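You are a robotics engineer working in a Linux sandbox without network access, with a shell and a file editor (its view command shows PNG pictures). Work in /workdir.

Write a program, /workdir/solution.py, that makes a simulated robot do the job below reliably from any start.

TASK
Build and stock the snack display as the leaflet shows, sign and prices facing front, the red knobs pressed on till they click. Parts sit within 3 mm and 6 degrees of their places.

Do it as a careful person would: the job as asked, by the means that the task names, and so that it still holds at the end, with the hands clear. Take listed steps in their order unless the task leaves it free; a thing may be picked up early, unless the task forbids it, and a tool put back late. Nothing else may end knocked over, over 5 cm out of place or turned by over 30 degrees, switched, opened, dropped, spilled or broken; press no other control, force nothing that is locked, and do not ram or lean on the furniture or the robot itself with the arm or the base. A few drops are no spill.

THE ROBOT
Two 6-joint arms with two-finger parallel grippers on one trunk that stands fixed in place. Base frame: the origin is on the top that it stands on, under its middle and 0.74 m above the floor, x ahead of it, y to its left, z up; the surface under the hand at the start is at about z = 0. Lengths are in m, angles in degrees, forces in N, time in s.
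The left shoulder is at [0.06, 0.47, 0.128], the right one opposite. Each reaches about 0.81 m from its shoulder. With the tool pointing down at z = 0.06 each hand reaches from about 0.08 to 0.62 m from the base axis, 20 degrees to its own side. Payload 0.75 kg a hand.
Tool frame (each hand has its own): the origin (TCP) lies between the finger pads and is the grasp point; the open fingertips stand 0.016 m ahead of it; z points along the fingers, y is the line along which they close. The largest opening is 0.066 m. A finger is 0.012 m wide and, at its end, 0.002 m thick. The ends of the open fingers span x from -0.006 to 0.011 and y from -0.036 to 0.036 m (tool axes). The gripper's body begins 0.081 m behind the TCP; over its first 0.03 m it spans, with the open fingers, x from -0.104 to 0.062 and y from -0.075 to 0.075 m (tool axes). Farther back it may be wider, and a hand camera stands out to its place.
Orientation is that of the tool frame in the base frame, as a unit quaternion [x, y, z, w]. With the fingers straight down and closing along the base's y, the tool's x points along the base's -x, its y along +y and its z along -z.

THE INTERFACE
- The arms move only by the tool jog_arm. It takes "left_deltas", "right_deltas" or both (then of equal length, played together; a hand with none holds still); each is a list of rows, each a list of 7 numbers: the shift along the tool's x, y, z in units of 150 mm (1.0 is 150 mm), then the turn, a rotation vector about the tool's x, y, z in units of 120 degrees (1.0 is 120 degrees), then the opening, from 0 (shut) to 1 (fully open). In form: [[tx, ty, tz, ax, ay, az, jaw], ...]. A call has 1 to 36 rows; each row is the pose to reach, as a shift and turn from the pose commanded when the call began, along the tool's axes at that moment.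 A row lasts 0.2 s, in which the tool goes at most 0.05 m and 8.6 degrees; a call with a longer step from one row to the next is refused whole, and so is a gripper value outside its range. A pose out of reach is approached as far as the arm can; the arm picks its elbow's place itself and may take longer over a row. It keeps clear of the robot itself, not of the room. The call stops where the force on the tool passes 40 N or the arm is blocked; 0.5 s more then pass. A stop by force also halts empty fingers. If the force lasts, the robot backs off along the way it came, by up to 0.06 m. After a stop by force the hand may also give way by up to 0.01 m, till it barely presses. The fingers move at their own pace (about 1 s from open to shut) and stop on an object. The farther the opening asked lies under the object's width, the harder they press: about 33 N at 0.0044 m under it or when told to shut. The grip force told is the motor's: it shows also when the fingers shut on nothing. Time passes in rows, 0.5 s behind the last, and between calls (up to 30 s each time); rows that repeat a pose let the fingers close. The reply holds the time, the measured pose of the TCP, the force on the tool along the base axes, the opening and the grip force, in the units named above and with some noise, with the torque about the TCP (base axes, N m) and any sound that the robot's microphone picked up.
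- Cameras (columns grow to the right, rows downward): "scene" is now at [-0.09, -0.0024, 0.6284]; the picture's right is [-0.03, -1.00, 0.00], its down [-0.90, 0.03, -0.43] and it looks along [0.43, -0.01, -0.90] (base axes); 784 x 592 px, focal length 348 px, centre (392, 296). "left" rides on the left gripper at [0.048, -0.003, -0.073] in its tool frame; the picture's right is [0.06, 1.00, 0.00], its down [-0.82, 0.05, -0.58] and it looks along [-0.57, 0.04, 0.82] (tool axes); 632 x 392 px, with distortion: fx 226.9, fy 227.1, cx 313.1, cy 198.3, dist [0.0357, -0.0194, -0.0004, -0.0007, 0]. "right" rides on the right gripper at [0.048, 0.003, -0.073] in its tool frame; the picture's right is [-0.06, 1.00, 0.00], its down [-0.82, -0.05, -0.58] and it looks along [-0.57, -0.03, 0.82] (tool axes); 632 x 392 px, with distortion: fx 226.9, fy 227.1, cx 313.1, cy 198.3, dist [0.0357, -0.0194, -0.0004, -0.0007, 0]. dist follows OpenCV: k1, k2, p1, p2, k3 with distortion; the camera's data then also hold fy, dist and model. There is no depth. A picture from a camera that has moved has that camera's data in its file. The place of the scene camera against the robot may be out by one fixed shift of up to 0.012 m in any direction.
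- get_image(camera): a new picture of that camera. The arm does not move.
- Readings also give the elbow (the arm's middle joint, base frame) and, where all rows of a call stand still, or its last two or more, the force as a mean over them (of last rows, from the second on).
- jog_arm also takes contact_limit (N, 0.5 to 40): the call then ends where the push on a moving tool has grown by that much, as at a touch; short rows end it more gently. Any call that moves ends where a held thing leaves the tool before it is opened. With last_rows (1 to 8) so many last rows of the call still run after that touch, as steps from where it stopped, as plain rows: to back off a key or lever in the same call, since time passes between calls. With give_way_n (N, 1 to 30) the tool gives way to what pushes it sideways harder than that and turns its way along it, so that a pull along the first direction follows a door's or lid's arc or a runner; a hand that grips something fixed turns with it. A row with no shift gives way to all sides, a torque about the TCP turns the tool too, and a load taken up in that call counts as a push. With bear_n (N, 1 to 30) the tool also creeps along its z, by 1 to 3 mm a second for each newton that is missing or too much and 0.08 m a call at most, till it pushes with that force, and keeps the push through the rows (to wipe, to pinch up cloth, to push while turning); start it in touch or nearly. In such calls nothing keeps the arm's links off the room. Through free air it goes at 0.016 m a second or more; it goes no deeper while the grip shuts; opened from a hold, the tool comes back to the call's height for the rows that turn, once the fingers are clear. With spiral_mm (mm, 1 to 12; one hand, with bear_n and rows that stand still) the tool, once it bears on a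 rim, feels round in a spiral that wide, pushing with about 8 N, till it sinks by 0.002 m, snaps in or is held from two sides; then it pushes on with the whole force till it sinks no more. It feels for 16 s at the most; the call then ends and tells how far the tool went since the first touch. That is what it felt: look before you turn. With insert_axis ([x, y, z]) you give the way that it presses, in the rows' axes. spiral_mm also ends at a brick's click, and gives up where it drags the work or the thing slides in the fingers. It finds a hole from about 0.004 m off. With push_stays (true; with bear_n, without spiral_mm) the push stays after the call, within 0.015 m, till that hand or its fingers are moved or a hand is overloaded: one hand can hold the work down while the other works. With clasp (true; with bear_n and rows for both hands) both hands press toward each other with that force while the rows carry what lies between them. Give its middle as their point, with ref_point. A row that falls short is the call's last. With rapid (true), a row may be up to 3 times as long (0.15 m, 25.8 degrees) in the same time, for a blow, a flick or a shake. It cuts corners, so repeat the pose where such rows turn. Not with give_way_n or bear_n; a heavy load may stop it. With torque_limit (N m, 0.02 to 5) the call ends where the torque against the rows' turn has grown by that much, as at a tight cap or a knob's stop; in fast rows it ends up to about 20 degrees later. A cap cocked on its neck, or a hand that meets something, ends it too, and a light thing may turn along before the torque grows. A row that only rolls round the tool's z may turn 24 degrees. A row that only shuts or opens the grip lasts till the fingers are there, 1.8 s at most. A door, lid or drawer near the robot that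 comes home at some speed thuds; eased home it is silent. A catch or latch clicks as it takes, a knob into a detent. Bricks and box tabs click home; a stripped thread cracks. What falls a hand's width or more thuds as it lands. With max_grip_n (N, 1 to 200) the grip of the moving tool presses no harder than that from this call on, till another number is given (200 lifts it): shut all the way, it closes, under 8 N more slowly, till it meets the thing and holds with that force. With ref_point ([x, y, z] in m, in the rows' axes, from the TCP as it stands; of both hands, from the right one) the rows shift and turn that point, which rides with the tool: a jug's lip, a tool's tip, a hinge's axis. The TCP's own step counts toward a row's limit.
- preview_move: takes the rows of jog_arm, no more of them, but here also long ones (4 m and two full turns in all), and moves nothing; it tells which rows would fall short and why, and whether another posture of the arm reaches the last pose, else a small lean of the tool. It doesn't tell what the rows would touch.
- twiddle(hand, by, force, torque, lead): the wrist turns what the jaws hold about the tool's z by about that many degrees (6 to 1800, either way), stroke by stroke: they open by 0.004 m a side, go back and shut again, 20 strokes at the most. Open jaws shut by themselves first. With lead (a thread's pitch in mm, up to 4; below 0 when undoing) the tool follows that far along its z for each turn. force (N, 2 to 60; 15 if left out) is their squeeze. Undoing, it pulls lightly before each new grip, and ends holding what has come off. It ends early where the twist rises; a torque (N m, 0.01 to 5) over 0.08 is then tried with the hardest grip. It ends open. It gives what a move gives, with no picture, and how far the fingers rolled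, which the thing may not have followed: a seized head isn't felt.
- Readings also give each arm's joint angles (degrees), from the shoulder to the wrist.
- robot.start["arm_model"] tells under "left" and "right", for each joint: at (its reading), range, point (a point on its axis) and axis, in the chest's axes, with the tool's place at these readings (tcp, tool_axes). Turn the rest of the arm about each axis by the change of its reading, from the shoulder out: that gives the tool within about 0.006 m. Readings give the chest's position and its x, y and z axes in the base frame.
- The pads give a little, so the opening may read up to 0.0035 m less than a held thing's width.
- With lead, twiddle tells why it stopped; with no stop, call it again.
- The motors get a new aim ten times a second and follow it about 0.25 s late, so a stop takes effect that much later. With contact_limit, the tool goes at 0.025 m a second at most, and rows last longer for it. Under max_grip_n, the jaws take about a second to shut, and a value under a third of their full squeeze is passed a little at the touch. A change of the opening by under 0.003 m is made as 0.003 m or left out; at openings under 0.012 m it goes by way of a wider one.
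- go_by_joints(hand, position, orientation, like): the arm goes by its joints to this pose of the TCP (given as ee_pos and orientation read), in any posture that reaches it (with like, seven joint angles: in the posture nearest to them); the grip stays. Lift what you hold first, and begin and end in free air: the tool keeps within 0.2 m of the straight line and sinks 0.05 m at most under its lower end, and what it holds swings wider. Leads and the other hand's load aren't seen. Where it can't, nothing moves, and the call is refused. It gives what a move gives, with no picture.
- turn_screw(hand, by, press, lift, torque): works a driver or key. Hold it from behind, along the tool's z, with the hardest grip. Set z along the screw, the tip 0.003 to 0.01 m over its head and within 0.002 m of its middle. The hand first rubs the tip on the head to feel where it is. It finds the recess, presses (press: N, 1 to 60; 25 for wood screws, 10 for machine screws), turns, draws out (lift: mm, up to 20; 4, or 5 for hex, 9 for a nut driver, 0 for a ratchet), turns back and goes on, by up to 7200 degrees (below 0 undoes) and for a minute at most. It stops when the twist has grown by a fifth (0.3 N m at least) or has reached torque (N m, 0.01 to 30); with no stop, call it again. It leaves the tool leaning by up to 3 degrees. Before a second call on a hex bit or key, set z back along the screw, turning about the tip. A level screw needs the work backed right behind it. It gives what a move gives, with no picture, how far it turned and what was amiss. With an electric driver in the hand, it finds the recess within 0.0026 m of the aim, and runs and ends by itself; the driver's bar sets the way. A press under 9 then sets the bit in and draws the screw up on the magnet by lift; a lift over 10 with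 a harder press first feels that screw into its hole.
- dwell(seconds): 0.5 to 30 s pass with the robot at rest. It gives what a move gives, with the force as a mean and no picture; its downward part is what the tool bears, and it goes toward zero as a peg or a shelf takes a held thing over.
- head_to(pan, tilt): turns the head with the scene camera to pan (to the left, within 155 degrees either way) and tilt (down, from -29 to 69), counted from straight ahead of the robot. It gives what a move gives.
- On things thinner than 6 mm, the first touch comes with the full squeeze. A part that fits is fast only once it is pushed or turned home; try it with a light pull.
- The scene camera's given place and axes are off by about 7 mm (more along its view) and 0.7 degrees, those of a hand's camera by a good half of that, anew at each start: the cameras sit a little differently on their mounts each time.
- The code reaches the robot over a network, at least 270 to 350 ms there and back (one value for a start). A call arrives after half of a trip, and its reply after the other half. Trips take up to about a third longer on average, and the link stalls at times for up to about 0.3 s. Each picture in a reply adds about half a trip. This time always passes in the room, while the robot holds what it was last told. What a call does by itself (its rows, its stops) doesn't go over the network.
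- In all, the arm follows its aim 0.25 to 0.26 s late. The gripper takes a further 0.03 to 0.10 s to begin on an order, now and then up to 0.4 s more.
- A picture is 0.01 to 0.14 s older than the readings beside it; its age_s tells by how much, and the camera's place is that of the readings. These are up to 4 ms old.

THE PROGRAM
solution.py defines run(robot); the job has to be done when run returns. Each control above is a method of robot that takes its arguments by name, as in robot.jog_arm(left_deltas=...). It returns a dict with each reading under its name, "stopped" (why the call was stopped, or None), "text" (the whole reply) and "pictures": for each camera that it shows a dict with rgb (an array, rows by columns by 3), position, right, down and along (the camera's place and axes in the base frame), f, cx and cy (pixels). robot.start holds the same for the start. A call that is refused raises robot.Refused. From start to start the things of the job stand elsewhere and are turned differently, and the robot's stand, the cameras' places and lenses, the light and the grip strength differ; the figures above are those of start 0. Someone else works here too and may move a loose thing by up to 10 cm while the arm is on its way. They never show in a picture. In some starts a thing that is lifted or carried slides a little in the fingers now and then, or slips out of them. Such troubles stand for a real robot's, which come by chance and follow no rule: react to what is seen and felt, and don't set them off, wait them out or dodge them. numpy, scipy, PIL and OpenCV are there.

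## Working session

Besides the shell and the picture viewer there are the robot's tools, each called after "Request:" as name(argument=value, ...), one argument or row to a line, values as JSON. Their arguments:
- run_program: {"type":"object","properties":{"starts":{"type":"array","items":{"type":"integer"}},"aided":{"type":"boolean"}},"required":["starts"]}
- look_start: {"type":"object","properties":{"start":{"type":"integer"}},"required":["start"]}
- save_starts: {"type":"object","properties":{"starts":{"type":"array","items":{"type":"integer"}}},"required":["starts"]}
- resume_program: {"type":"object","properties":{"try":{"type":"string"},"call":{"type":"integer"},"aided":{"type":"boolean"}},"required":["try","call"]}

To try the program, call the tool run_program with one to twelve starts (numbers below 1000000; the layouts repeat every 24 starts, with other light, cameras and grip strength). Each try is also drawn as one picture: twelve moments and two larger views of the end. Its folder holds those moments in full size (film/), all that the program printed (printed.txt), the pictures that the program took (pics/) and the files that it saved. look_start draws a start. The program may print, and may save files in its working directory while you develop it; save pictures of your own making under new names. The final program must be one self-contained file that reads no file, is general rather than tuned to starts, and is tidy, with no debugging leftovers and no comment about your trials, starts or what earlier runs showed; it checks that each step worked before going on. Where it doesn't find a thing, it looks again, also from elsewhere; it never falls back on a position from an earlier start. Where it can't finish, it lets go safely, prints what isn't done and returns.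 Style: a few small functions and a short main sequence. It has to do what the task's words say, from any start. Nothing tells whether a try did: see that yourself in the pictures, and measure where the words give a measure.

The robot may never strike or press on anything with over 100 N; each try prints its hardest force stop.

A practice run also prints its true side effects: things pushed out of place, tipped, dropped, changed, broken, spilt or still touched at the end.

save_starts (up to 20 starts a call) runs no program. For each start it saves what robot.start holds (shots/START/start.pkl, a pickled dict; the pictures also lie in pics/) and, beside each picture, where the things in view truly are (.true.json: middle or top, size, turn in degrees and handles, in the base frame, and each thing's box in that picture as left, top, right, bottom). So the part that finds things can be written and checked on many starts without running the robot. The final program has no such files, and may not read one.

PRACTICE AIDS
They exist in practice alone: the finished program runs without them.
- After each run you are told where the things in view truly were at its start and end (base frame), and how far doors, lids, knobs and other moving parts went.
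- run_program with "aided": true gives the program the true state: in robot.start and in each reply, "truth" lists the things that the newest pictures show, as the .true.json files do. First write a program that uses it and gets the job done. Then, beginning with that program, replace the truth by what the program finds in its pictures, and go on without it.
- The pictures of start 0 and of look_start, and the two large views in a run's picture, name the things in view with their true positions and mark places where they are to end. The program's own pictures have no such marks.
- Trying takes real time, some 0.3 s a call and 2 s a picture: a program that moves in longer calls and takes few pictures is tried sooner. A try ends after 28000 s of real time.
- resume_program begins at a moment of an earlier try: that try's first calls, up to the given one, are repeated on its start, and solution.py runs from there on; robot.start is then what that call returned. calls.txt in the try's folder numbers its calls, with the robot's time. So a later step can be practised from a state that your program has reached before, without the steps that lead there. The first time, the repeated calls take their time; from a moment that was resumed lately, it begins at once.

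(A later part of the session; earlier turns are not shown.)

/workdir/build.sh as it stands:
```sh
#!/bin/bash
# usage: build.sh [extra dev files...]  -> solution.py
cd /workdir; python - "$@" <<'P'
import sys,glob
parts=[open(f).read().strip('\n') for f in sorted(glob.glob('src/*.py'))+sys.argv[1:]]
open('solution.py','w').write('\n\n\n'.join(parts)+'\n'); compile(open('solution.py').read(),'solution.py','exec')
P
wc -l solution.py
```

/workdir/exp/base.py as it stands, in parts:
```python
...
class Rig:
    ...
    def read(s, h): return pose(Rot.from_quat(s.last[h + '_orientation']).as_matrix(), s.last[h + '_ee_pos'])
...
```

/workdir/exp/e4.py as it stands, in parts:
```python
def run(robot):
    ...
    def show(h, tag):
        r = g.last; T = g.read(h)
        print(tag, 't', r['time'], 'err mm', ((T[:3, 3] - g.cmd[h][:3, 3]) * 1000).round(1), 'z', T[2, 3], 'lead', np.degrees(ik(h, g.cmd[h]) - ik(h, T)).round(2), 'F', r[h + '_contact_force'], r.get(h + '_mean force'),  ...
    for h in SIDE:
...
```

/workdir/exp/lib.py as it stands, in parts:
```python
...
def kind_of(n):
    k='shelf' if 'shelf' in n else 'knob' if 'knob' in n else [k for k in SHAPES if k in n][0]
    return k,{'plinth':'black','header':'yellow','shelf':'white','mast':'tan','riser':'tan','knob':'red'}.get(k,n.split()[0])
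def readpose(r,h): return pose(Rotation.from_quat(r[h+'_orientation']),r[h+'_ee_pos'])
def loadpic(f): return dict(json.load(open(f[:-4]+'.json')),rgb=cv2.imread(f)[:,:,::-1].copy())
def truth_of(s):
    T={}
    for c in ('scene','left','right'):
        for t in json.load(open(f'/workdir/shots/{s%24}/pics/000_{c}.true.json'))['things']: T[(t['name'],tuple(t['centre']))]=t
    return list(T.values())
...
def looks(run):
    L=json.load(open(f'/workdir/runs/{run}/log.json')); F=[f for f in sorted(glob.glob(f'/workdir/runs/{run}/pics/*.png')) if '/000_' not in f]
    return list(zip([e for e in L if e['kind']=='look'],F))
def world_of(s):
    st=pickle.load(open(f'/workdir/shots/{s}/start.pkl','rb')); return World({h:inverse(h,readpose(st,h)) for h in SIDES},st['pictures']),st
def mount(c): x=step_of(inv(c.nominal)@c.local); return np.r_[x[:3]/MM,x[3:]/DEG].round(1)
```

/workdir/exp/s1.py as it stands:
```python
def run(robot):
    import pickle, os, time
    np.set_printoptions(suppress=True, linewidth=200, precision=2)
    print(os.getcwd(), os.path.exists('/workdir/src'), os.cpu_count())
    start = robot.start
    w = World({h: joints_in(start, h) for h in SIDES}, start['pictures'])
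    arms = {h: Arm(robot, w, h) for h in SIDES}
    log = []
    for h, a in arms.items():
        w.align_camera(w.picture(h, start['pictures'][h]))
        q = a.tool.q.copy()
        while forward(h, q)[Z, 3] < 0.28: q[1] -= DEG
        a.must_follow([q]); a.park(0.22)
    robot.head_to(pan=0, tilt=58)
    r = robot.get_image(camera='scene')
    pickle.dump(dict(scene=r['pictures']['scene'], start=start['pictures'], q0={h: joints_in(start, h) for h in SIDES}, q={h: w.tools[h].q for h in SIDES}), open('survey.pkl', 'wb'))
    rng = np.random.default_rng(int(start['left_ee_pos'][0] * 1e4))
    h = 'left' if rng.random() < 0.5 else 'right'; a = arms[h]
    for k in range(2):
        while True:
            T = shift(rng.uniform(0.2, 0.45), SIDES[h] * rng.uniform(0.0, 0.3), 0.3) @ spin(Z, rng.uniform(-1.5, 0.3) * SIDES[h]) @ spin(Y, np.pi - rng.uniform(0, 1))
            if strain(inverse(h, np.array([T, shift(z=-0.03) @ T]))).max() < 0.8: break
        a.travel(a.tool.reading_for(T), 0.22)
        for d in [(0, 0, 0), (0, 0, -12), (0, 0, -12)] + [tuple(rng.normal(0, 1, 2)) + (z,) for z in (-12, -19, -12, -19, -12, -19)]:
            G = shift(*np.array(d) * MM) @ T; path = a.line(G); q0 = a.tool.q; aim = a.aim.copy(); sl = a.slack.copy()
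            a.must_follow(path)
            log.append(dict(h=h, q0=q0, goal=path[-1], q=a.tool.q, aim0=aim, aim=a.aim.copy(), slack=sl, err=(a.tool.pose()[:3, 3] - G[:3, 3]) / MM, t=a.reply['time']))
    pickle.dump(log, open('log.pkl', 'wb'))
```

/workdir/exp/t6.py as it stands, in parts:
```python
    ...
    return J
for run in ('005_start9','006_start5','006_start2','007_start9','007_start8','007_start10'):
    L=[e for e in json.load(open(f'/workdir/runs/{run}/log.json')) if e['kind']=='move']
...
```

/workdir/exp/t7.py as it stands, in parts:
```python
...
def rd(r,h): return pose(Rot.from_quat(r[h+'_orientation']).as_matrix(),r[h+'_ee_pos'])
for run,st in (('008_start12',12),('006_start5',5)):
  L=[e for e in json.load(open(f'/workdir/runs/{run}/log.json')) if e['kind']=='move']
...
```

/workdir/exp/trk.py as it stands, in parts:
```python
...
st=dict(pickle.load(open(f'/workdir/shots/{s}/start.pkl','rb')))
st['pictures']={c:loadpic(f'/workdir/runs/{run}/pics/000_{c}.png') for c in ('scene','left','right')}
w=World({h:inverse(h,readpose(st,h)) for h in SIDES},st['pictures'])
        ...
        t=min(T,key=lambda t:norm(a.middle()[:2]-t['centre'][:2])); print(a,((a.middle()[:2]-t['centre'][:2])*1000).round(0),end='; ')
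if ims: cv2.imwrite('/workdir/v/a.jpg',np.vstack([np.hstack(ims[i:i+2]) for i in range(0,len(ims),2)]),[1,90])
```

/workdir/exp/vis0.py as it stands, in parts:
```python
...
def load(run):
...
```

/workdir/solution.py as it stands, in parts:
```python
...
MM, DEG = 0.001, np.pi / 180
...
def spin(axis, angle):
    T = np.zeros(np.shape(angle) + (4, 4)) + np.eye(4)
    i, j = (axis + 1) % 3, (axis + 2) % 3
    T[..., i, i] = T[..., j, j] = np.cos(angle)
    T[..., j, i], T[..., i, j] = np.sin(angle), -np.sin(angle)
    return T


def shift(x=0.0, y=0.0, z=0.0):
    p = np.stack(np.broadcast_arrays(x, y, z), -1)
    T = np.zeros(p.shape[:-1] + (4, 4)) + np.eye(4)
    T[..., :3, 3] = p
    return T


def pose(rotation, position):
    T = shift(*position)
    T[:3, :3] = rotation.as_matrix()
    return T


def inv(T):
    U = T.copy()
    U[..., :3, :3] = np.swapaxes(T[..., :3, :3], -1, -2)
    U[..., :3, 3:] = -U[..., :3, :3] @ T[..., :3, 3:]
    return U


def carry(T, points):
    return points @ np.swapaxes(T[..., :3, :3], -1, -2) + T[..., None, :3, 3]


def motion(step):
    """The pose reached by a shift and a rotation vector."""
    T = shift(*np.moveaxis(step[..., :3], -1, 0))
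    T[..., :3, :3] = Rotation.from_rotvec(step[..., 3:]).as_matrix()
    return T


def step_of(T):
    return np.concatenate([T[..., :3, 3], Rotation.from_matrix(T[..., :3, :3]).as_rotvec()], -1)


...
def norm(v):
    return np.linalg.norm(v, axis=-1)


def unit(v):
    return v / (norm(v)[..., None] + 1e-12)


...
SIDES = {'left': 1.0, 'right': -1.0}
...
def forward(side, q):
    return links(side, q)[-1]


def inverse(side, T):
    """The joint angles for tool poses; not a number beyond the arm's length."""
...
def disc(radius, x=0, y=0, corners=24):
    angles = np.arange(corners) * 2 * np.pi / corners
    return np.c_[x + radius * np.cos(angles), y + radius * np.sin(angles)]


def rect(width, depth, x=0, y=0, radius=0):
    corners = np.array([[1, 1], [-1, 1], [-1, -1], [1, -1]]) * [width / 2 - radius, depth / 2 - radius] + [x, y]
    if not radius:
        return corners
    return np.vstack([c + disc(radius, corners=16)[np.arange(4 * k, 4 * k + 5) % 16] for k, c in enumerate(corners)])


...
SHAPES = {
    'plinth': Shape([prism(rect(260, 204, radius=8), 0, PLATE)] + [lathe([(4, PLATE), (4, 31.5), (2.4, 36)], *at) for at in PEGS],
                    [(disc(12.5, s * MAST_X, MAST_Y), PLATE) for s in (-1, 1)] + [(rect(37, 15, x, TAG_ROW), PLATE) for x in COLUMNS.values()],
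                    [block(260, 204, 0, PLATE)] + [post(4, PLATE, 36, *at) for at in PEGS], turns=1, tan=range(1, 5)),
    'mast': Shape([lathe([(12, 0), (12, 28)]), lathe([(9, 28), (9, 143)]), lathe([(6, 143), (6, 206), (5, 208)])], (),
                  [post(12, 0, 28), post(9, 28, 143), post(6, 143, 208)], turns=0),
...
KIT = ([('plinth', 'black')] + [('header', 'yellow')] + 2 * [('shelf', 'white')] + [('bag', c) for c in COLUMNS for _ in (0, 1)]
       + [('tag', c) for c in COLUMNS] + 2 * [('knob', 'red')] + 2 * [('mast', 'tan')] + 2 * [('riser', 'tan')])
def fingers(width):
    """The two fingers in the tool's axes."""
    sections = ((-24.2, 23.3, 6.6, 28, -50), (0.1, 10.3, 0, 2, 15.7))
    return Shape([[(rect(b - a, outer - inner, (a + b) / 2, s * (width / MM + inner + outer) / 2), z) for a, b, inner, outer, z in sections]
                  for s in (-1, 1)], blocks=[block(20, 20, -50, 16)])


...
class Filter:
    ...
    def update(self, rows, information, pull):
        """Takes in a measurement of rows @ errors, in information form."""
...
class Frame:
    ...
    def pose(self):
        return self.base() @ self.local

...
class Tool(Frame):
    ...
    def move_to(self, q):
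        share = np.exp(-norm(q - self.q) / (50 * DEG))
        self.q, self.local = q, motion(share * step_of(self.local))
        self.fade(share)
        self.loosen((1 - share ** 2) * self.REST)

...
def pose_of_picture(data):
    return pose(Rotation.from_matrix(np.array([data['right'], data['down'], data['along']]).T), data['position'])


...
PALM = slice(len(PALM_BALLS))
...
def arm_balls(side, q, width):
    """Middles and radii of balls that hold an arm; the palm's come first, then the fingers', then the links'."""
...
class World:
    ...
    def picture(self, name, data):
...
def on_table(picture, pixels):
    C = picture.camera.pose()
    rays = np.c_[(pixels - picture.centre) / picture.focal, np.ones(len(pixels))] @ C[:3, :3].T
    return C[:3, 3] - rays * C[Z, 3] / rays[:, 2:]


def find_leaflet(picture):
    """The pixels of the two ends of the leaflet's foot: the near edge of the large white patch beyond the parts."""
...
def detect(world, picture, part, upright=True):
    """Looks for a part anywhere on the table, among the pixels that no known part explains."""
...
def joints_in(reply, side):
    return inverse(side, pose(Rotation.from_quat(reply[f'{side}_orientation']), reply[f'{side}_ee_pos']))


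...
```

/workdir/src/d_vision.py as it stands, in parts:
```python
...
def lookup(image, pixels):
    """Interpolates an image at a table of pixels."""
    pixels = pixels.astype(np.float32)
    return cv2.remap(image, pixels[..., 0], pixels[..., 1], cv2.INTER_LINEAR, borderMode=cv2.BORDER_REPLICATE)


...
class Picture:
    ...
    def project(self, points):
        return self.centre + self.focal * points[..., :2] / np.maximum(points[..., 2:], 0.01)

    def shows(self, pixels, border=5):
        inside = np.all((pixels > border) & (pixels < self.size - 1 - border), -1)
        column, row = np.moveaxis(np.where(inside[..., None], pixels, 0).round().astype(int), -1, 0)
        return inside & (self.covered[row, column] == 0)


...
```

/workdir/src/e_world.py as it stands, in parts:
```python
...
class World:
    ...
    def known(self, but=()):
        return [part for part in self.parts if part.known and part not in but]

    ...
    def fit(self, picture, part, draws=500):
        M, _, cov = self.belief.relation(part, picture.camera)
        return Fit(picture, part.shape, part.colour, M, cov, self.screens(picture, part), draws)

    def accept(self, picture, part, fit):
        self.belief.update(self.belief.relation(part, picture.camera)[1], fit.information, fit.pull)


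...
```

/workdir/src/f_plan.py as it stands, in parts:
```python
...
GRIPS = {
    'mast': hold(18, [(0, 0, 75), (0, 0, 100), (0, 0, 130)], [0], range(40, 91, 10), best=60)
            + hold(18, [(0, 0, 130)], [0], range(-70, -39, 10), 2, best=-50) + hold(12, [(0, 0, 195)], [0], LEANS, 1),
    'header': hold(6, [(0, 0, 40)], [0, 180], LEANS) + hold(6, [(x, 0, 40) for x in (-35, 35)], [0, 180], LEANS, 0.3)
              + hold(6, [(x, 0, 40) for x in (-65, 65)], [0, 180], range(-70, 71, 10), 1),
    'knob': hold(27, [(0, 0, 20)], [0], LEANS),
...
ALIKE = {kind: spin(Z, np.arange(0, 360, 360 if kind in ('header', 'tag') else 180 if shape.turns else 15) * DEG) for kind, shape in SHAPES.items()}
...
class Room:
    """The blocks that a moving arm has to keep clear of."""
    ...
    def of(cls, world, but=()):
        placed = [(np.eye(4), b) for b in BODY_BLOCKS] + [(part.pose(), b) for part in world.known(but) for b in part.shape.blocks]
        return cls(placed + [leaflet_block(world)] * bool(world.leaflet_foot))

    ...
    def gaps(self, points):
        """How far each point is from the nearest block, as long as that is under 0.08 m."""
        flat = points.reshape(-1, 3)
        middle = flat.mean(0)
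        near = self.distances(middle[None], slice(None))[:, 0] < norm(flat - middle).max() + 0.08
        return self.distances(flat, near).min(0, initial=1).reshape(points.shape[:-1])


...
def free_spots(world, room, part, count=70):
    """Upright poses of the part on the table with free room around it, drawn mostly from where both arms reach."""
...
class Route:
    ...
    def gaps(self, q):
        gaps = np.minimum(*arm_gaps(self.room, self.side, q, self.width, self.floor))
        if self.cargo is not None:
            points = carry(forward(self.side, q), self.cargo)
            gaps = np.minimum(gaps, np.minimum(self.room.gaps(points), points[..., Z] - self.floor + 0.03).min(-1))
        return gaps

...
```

```bash
cd /workdir
sed -i 's/return cls(placed + \[leaflet_block(world)\] \* bool(world.leaflet_foot))/return cls(placed + [leaflet_block(world)] if world.leaflet_foot else placed)/' src/f_plan.py
cat > exp/mklay.py <<'E'
exec(open('/workdir/exp/lib.py').read())
import os
L={}
for s in range(24):
    w,st=world_of(s); F=sorted(glob.glob(f'/workdir/runs/*_start{s}/survey.pkl')); data=st['pictures']['scene']
    if F:
        d=pickle.load(open(F[-1],'rb')); data=d['scene']
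        for h in SIDES: w.tools[h].move_to(d['q'][h])
    p=w.picture('scene',data); foot=find_leaflet(p)
    if foot is not None: w.leaflet_foot=(p,foot)
    for a in w.parts: detect(w,p,a)
    T=truth_of(s); out=[]; used=set()
    for a in w.parts:
        c=[(i,t) for i,t in enumerate(T) if kind_of(t['name'])==(a.kind,a.colour) and i not in used]
        if c:
            i,t=c[0]; used.add(i); out.append(shift(*t['centre'][:2])@spin(Z,t['yaw']*DEG))
        elif a.known and a.mark>0.45: out.append(shift(*a.pose()[:2,3])@spin(Z,np.arctan2(a.pose()[1,0],a.pose()[0,0])))
        else: out.append(None); print(s,a,'missing')
    for k,a in enumerate(w.parts):
        a.known=out[k] is not None
        if a.known: a.local=out[k]
    for k,a in enumerate(w.parts):
        if out[k] is None: out[k]=a.local=free_spots(w,Room.of(w),a)[20]; a.known=True
    L[s]=dict(poses=out,leaf=on_table(p,foot) if foot is not None else np.array([[.48,-.12,0],[.5,-.55,0]]))
pickle.dump(L,open('/workdir/exp/layouts.pkl','wb'))
E
cat > exp/mock.py <<'E'
"""python exp/mock.py LAYOUT [seed]: runs solution.py on a crude kinematic stand-in"""
import sys,pickle,os,time
exec(compile(open(os.environ.get('SOL','/workdir/solution.py')).read(),'solution.py','exec'))
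np.set_printoptions(suppress=True,linewidth=200,precision=2)
RGB={'black':(70,70,72),'yellow':(225,185,20),'white':(235,235,230),'pink':(215,75,120),'green':(50,150,50),'blue':(35,85,175),'red':(190,25,22),'tan':(205,170,100)}
class Mock:
    class Refused(Exception): pass
    def __init__(s,n,seed=0):
        s.rng=r=np.random.default_rng(seed+n); L=pickle.load(open('/workdir/exp/layouts.pkl','rb'))[n]; st=pickle.load(open(f'/workdir/shots/{n}/start.pkl','rb'))
        s.T=[T.copy() for T in L['poses']]; s.leaf=L['leaf']; s.data=st['pictures']; s.t=0; s.calls=s.pics=0; s.warn=set(); s.shapes=[SHAPES[k] for k,_ in KIT]
        s.q={h:joints_in(st,h) for h in SIDES}; s.cmd={h:forward(h,s.q[h]) for h in SIDES}; s.w=dict.fromkeys(SIDES,0.066); s.held=dict.fromkeys(SIDES)
        s.off={h:r.normal(0,1.1*DEG,6) for h in SIDES}; s.h=np.array([0.2,1.1,0.45,0.3,0.45,0.3])*DEG*r.uniform(.85,1.15,6)
        s.nom={h:inv(s.cmd[h])@pose_of_picture(s.data[h]) for h in SIDES}; s.scene=pose_of_picture(s.data['scene'])
        s.err={c:motion(r.normal(0,[.002]*3+[.003]*3)*(2 if c=='scene' else 1)) for c in s.data}
        s.start=dict(s.reply(),pictures={c:s.render(c) for c in s.data})
    def true(s,h): return forward(h,s.q[h]+s.off[h])
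    def reply(s,stopped=None):
        r=dict(stopped=stopped,text='',time=round(s.t,1))
        for h in SIDES:
            T=forward(h,s.q[h]); r.update({h+'_ee_pos':T[:3,3].round(4).tolist(),h+'_orientation':Rotation.from_matrix(T[:3,:3]).as_quat().round(3).tolist(),h+'_width':s.w[h],h+'_contact_force':[0,0,0],h+'_finger_force':0})
        return r
    def render(s,c):
        d=dict(s.data[c]); d.pop('dist',0); C0=s.scene if c=='scene' else forward(c,s.q[c])@s.nom[c]; C=(s.scene if c=='scene' else s.true(c)@s.nom[c])@s.err[c]; M=inv(C)
        d.update(position=C0[:3,3],right=C0[:3,0],down=C0[:3,1],along=C0[:3,2]); H,W=d['rgb'].shape[:2]; im=np.zeros((2*H,2*W,3),'u1')+np.array([178,130,85],'u1')
        def poly(P,col):
            P=carry(M,P); Q=[]
            for a,b in zip(P,np.roll(P,-1,0)):
                if a[2]>.01: Q.append(a)
                if (a[2]>.01)!=(b[2]>.01): Q.append(a+(b-a)*(.01-a[2])/(b[2]-a[2]))
            if len(Q)>2: Q=np.array(Q); cv2.fillConvexPoly(im,(((d['f']*Q[:,:2]/Q[:,2:]+[d['cx'],d['cy']])*2+.5).clip(-9000,9000)*16).astype('i4'),[float(x) for x in col],8,4)
        a,b=s.leaf; n=np.cross([0,0,1],unit(b-a))*.13+[0,0,.27]; poly(np.array([a,b,b+n,a+n]),(230,230,228))
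        items=[(k,T,S,RGB[KIT[k][1]]) for k,(T,S) in enumerate(zip(s.T,s.shapes))]; faces=[]
        if c!='scene': items.append((-1,s.true(c),fingers(s.w[c]),(30,30,32)))
        for k,T,S,col in items:
            eye=(inv(T)@C)[:3,3]; kind=KIT[k][0] if k>=0 else ''
            for j,(P,V) in enumerate(zip(S.planes,S.hulls)):
                dist=9 if kind=='plinth' and j==0 else 1+norm(carry(T,V.mean(0)[None])[0]-C[:3,3])-.3*T[2,3]+.1*(kind=='shelf')-(k<0)
                for p in P[P[:,:3]@eye>P[:,3]]:
                    v=V[abs(V@p[:3]-p[3])<3e-6]
                    if len(v)<3: continue
                    u=v-v.mean(0); v=v[np.argsort(np.arctan2(np.cross(u[0],u)@p[:3],u@u[0]))]
                    faces.append((dist,carry(T,v),np.array(RGB['tan'] if kind=='plinth' and j else col)*(.78+.22*(T[:3,:3]@p[:3])@[-.4,.3,.86])))
                if j==0:
                    rims={'plinth':[(disc(12.5,x,78),20) for x in (-98,98)]+[(rect(37,15,x,-82),20) for x in (-66,0,66)],'shelf':[(disc(4.4,x),24) for x in (-108,108)]+[(rect(53,27,x),24) for x in (-66,0,66)]}.get(kind,[])
                    faces+=[(dist-1e-6,carry(T,np.c_[r,np.full(len(r),z)]*MM),np.array(col)*.55) for r,z in rims if eye[2]>z*MM]
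                if (kind,j) in (('tag',0),('header',2)) and eye[1]<-.007:
                    x,y,z=(12,-7,(16,29)) if kind=='tag' else (60,-3,(18,38)); faces.append((dist-1e-6,carry(T,np.array([[-x,y,z[0]],[x,y,z[0]],[x,y,z[1]],[-x,y,z[1]]])*MM),(240,240,240) if kind=='tag' else (200,30,30)))
        for _,P,col in sorted(faces,key=lambda f:-f[0]): poly(P,col)
        d['rgb']=np.clip(cv2.GaussianBlur(cv2.resize(im,(W,H),interpolation=cv2.INTER_AREA),(0,0),.7)+s.rng.normal(0,2,(H,W,3)),0,255).astype('u1'); return d
    def get_image(s,camera): s.t+=.5; s.pics+=1; return dict(pictures={camera:s.render(camera)})
    def head_to(s,pan,tilt):
        s.scene=shift(-.08,0,.64)@spin(Z,pan*DEG)@pose(Rotation.from_matrix([[0,0,1],[-1,0,0],[0,-1,0]]),(0,0,0))@spin(X,-tilt*DEG); return s.reply()
    def preview_move(s,**k): return dict(text='every row is in reach',stopped=None)
    def dwell(s,seconds): return s.reply()
    def check(s,h):
        k=s.held[h] and s.held[h][0]; m,r=arm_balls(h,s.q[h]+s.off[h],s.w[h])
        for j,(T,S) in enumerate(zip(s.T,s.shapes)):
            if j!=k and norm(T[:3,3]-m[0])<.45:
                g=Room([(T,b) for b in S.blocks]).gaps(m)-r
                if g.min()<-.003 and not (KIT[j][0] in('shelf','bag') and g[PALM].min()>0 and norm((inv(T)@s.true(h))[1:2,3])<.016) and (j,k) not in s.warn: s.warn.add((j,k)); print('   MOCK: arm',h,'ball',g.argmin(),'hits',KIT[j],round(g.min()*1e3,1))
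    def jog_arm(s,left_deltas=None,right_deltas=None,**o):
        h='left' if left_deltas else 'right'; rows=np.array(left_deltas or right_deltas); s.calls+=1; s.t+=.9+.2*len(rows)
        P=s.cmd[h]@motion(rows[:,:6]*([.15]*3+[120*DEG]*3)); D=step_of(inv(np.array([s.cmd[h],*P[:-1]]))@P)
        if len(rows)>36 or norm(D[:,:3]).max()>.05 or norm(D[:,3:]).max()>8.6*DEG or not 0<=rows[:,6].min()<=rows[:,6].max()<=1: raise s.Refused('rows')
        for T,row in zip(P,rows):
            a=inverse(h,T)
            if not np.isfinite(a).all() or a[0]>76.3*DEG+s.h[0]: s.cmd[h]=forward(h,s.q[h]); return dict(s.reply(),**{h+' hand out of reach':1})
            s.cmd[h]=T; s.q[h]=np.clip(s.q[h],a-s.h,a+s.h); w=row[6]*.066; E=s.true(h)
            if s.held[h]:
                k,G,wd=s.held[h]; s.T[k]=E@G
                if w>wd: s.held[h]=None
            elif w<s.w[h]-.002:
                for k,U in enumerate(s.T):
                    if k and norm(U[:3,3]-E[:3,3])<.25:
                        for G,wd,_ in GRIPS[KIT[k][0]]:
                            d=step_of(inv(U@ALIKE[KIT[k][0]]@G)@E); ok=(norm(d[:,:3])<.006)&(norm(d[:,3:])<9*DEG)
                            if ok.any() and w<wd<s.w[h]+.001: s.held[h]=(k,inv(E)@U,wd)
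            s.w[h]=s.held[h][2]-.001 if s.held[h] else w; s.check(h)
        return s.reply()
if __name__=='__main__':
    m=Mock(int(sys.argv[1]),int(sys.argv[2]) if len(sys.argv)>2 else 0); os.makedirs('/tmp/mock',exist_ok=True); os.chdir('/tmp/mock'); t0=time.time(); run(m)
    print('MOCK sim %.0f s, %d calls, %d pictures, cpu %.0f s'%(m.t,m.calls,m.pics,time.time()-t0))
    print(*[f'{KIT[k][0]}{((inv(m.T[0])@T)[:3,3]*1000).round(1).tolist()}' for k,T in enumerate(m.T) if k and norm((inv(m.T[0])@T)[:2,3])<.14])
E
time python exp/mklay.py | tr '\n' ';'; ./build.sh exp/s1.py; for s in 0 7 13; do python exp/mock.py $s; done
```

```text
1174 solution.py
/tmp/mock True 2
MOCK sim 51 s, 24 calls, 1 pictures, cpu 1 s

/tmp/mock True 2
MOCK sim 53 s, 24 calls, 1 pictures, cpu 1 s

/tmp/mock True 2
MOCK sim 52 s, 24 calls, 1 pictures, cpu 1 s

real	1m57.916s
user	2m39.781s
sys	0m1.075s
```

```bash
cd /workdir; cat > exp/face.py <<'E'
exec(open('/workdir/exp/lib.py').read())
print({(tuple(st['chest position']),tuple(np.round(st['chest axes'],3).ravel())) for st in [pickle.load(open(f'/workdir/shots/{s}/start.pkl','rb')) for s in range(24)]})
tiles={'tag':[],'header':[]}
def faces(w,p):
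    for a in w.known():
        if a.kind in tiles:
            M=inv(p.camera.pose())@a.pose(); eye=inv(M)[:3,3]; s=np.sign(eye[1]); c=abs(unit(eye-a.shape.middle)[1])
            W,H,D=(18,32,7) if a.kind=='tag' else (90,55,3); k=2 if a.kind=='tag' else 1
            g=np.stack(np.meshgrid(-s*np.arange(-W,W,1/k),[s*D],np.arange(H,0,-1/k),indexing='ij'),-1)[:,0].transpose(1,0,2)*MM
            px=p.project(carry(M,g))
            if c>0.25 and p.shows(px).all() and w.fit(p,a).quality>0.45:
                t=np.clip(lookup(p.rgb,px)[:,:,::-1],0,255).astype('u1'); t=cv2.copyMakeBorder(t,12,0,0,2,0); cv2.putText(t,'%s%.1f %.2f'%('s' if not p.camera.parent else 'h',c,norm(eye)),(0,10),0,0.35,(255,255,255)); tiles[a.kind].append(t)
for run in ('007_start9','006_start5','007_start10'):
    s=int(run.split('start')[1]); st=dict(pickle.load(open(f'/workdir/shots/{s}/start.pkl','rb')))
    st['pictures']={c:loadpic(f'/workdir/runs/{run}/pics/000_{c}.png') for c in ('scene','left','right')}
    w=World({h:inverse(h,readpose(st,h)) for h in SIDES},st['pictures']); p=w.picture('scene',st['pictures']['scene'])
    for a in w.parts: a.known=detect(w,p,a) and a.mark>.5
    faces(w,p)
    for e,f in looks(run):
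        if e['tag']=='finger' or e['cam']=='scene': continue
        p=w.picture(e['cam'],loadpic(f))
        for a in w.known():
            ft=w.fit(p,a)
            if ft.count>30 and ft.edges>.5 and ft.surprise<25: w.accept(p,a,ft)
        faces(w,p)
for s in (1,3,4,6,8,12,14):
    w,st=world_of(s); p=w.picture('scene',st['pictures']['scene'])
    for a in w.parts: a.known=detect(w,p,a) and a.mark>.5
    faces(w,p)
rows=[]
for k,n in (('tag',17),('header',7)):
    T=tiles[k][-n*4:]; T+=[T[0]*0]*(-len(T)%n); R=np.vstack([np.hstack(T[i:i+n]) for i in range(0,len(T),n)]); rows.append(cv2.copyMakeBorder(R,0,0,0,1280-R.shape[1],0))
cv2.imwrite('/workdir/v/a.jpg',np.vstack(rows),[1,92])
E
python exp/face.py
```

```text
{((0.0001, -0.0001, 0.1279), (np.float64(1.0), np.float64(0.0), np.float64(0.0), np.float64(0.0), np.float64(1.0), np.float64(0.0), np.float64(0.0), np.float64(0.0), np.float64(1.0))), ((0.0001, -0.0002, 0.1279), (np.float64(1.0), np.float64(0.0), np.float64(0.0), np.float64(0.0), np.float64(1.0), np.float64(0.0), np.float64(0.0), np.float64(0.0), np.float64(1.0))), ((-0.0, 0.0, 0.1279), (np.float64(1.0), np.float64(0.0), np.float64(0.0), np.float64(-0.0), np.float64(1.0), np.float64(0.0), np.float64(0.0), np.float64(0.0), np.float64(1.0))), ((-0.0, 0.0, 0.128), (np.float64(1.0), np.float64(0.0), np.float64(0.0), np.float64(-0.0), np.float64(1.0), np.float64(0.0), np.float64(0.0), np.float64(0.0), np.float64(1.0))), ((-0.0001, 0.0, 0.1281), (np.float64(1.0), np.float64(0.0), np.float64(0.0), np.float64(0.0), np.float64(1.0), np.float64(0.0), np.float64(0.0), np.float64(0.0), np.float64(1.0))), ((0.0, 0.0001, 0.1279), (np.float64(1.0), np.float64(0.0), np.float64(0.0), np.float64(-0.0), np.float64(1.0), np.float64(0.0), np.float64(0.0), np.float64(0.0), np.float64(1.0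))), ((-0.0, 0.0001, 0.128), (np.float64(1.0), np.float64(0.0), np.float64(0.0), np.float64(-0.0), np.float64(1.0), np.float64(0.0), np.float64(0.0), np.float64(0.0), np.float64(1.0))), ((0.0001, -0.0, 0.1278), (np.float64(1.0), np.float64(0.0), np.float64(0.0), np.float64(0.0), np.float64(1.0), np.float64(0.0), np.float64(0.0), np.float64(0.0), np.float64(1.0))), ((0.0001, 0.0001, 0.1282), (np.float64(1.0), np.float64(0.0), np.float64(0.0), np.float64(-0.0), np.float64(1.0), np.float64(0.0), np.float64(0.0), np.float64(0.0), np.float64(1.0))), ((0.0001, -0.0002, 0.1281), (np.float64(1.0), np.float64(0.0), np.float64(0.0), np.float64(0.0), np.float64(1.0), np.float64(0.0), np.float64(0.0), np.float64(0.0), np.float64(1.0))), ((-0.0001, -0.0, 0.128), (np.float64(1.0), np.float64(0.0), np.float64(0.0), np.float64(-0.0), np.float64(1.0), np.float64(0.0), np.float64(0.0), np.float64(0.0), np.float64(1.0))), ((-0.0002, 0.0002, 0.128), (np.float64(1.0), np.float64(0.0), np.float64(0.0), np.float64(0.0), np.float64(1.0), np.float64(0.0), np.float64(0.0), np.float64(0.0), np.float64(1.0))), ((0.0, -0.0003, 0.128), (np.float64(1.0), np.float64(0.0), np.float64(0.0), np.float64(-0.0), np.float64(1.0), np.float64(0.0), np.float64(0.0), np.float64(0.0), np.float64(1.0))), ((0.0, 0.0001, 0.1281), (np.float64(1.0), np.float64(0.0), np.float64(0.0), np.float64(0.0), np.float64(1.0), np.float64(0.0), np.float64(0.0), np.float64(0.0), np.float64(1.0))), ((0.0002, 0.0001, 0.128), (np.float64(1.0), np.float64(0.0), np.float64(0.0), np.float64(-0.0), np.float64(1.0), np.float64(0.0), np.float64(0.0), np.float64(0.0), np.float64(1.0))), ((0.0001, 0.0001, 0.128), (np.float64(1.0), np.float64(0.0), np.float64(0.0), np.float64(-0.0), np.float64(1.0), np.float64(0.0), np.float64(0.0), np.float64(0.0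), np.float64(1.0))), ((0.0001, 0.0, 0.128), (np.float64(1.0), np.float64(0.0), np.float64(0.0), np.float64(-0.0), np.float64(1.0), np.float64(0.0), np.float64(0.0), np.float64(0.0), np.float64(1.0))), ((0.0001, 0.0, 0.1281), (np.float64(1.0), np.float64(0.0), np.float64(0.0), np.float64(-0.0), np.float64(1.0), np.float64(0.0), np.float64(0.0), np.float64(0.0), np.float64(1.0))), ((0.0001, -0.0001, 0.128), (np.float64(1.0), np.float64(0.0), np.float64(0.0), np.float64(-0.0), np.float64(1.0), np.float64(0.0), np.float64(0.0), np.float64(0.0), np.float64(1.0))), ((-0.0001, 0.0001, 0.128), (np.float64(1.0), np.float64(0.0), np.float64(0.0), np.float64(0.0), np.float64(1.0), np.float64(0.0), np.float64(0.0), np.float64(0.0), np.float64(1.0))), ((-0.0001, 0.0, 0.1278), (np.float64(1.0), np.float64(0.0), np.float64(0.0), np.float64(-0.0), np.float64(1.0), np.float64(0.0), np.float64(0.0), np.float64(0.0), np.float64(1.0)))}
```

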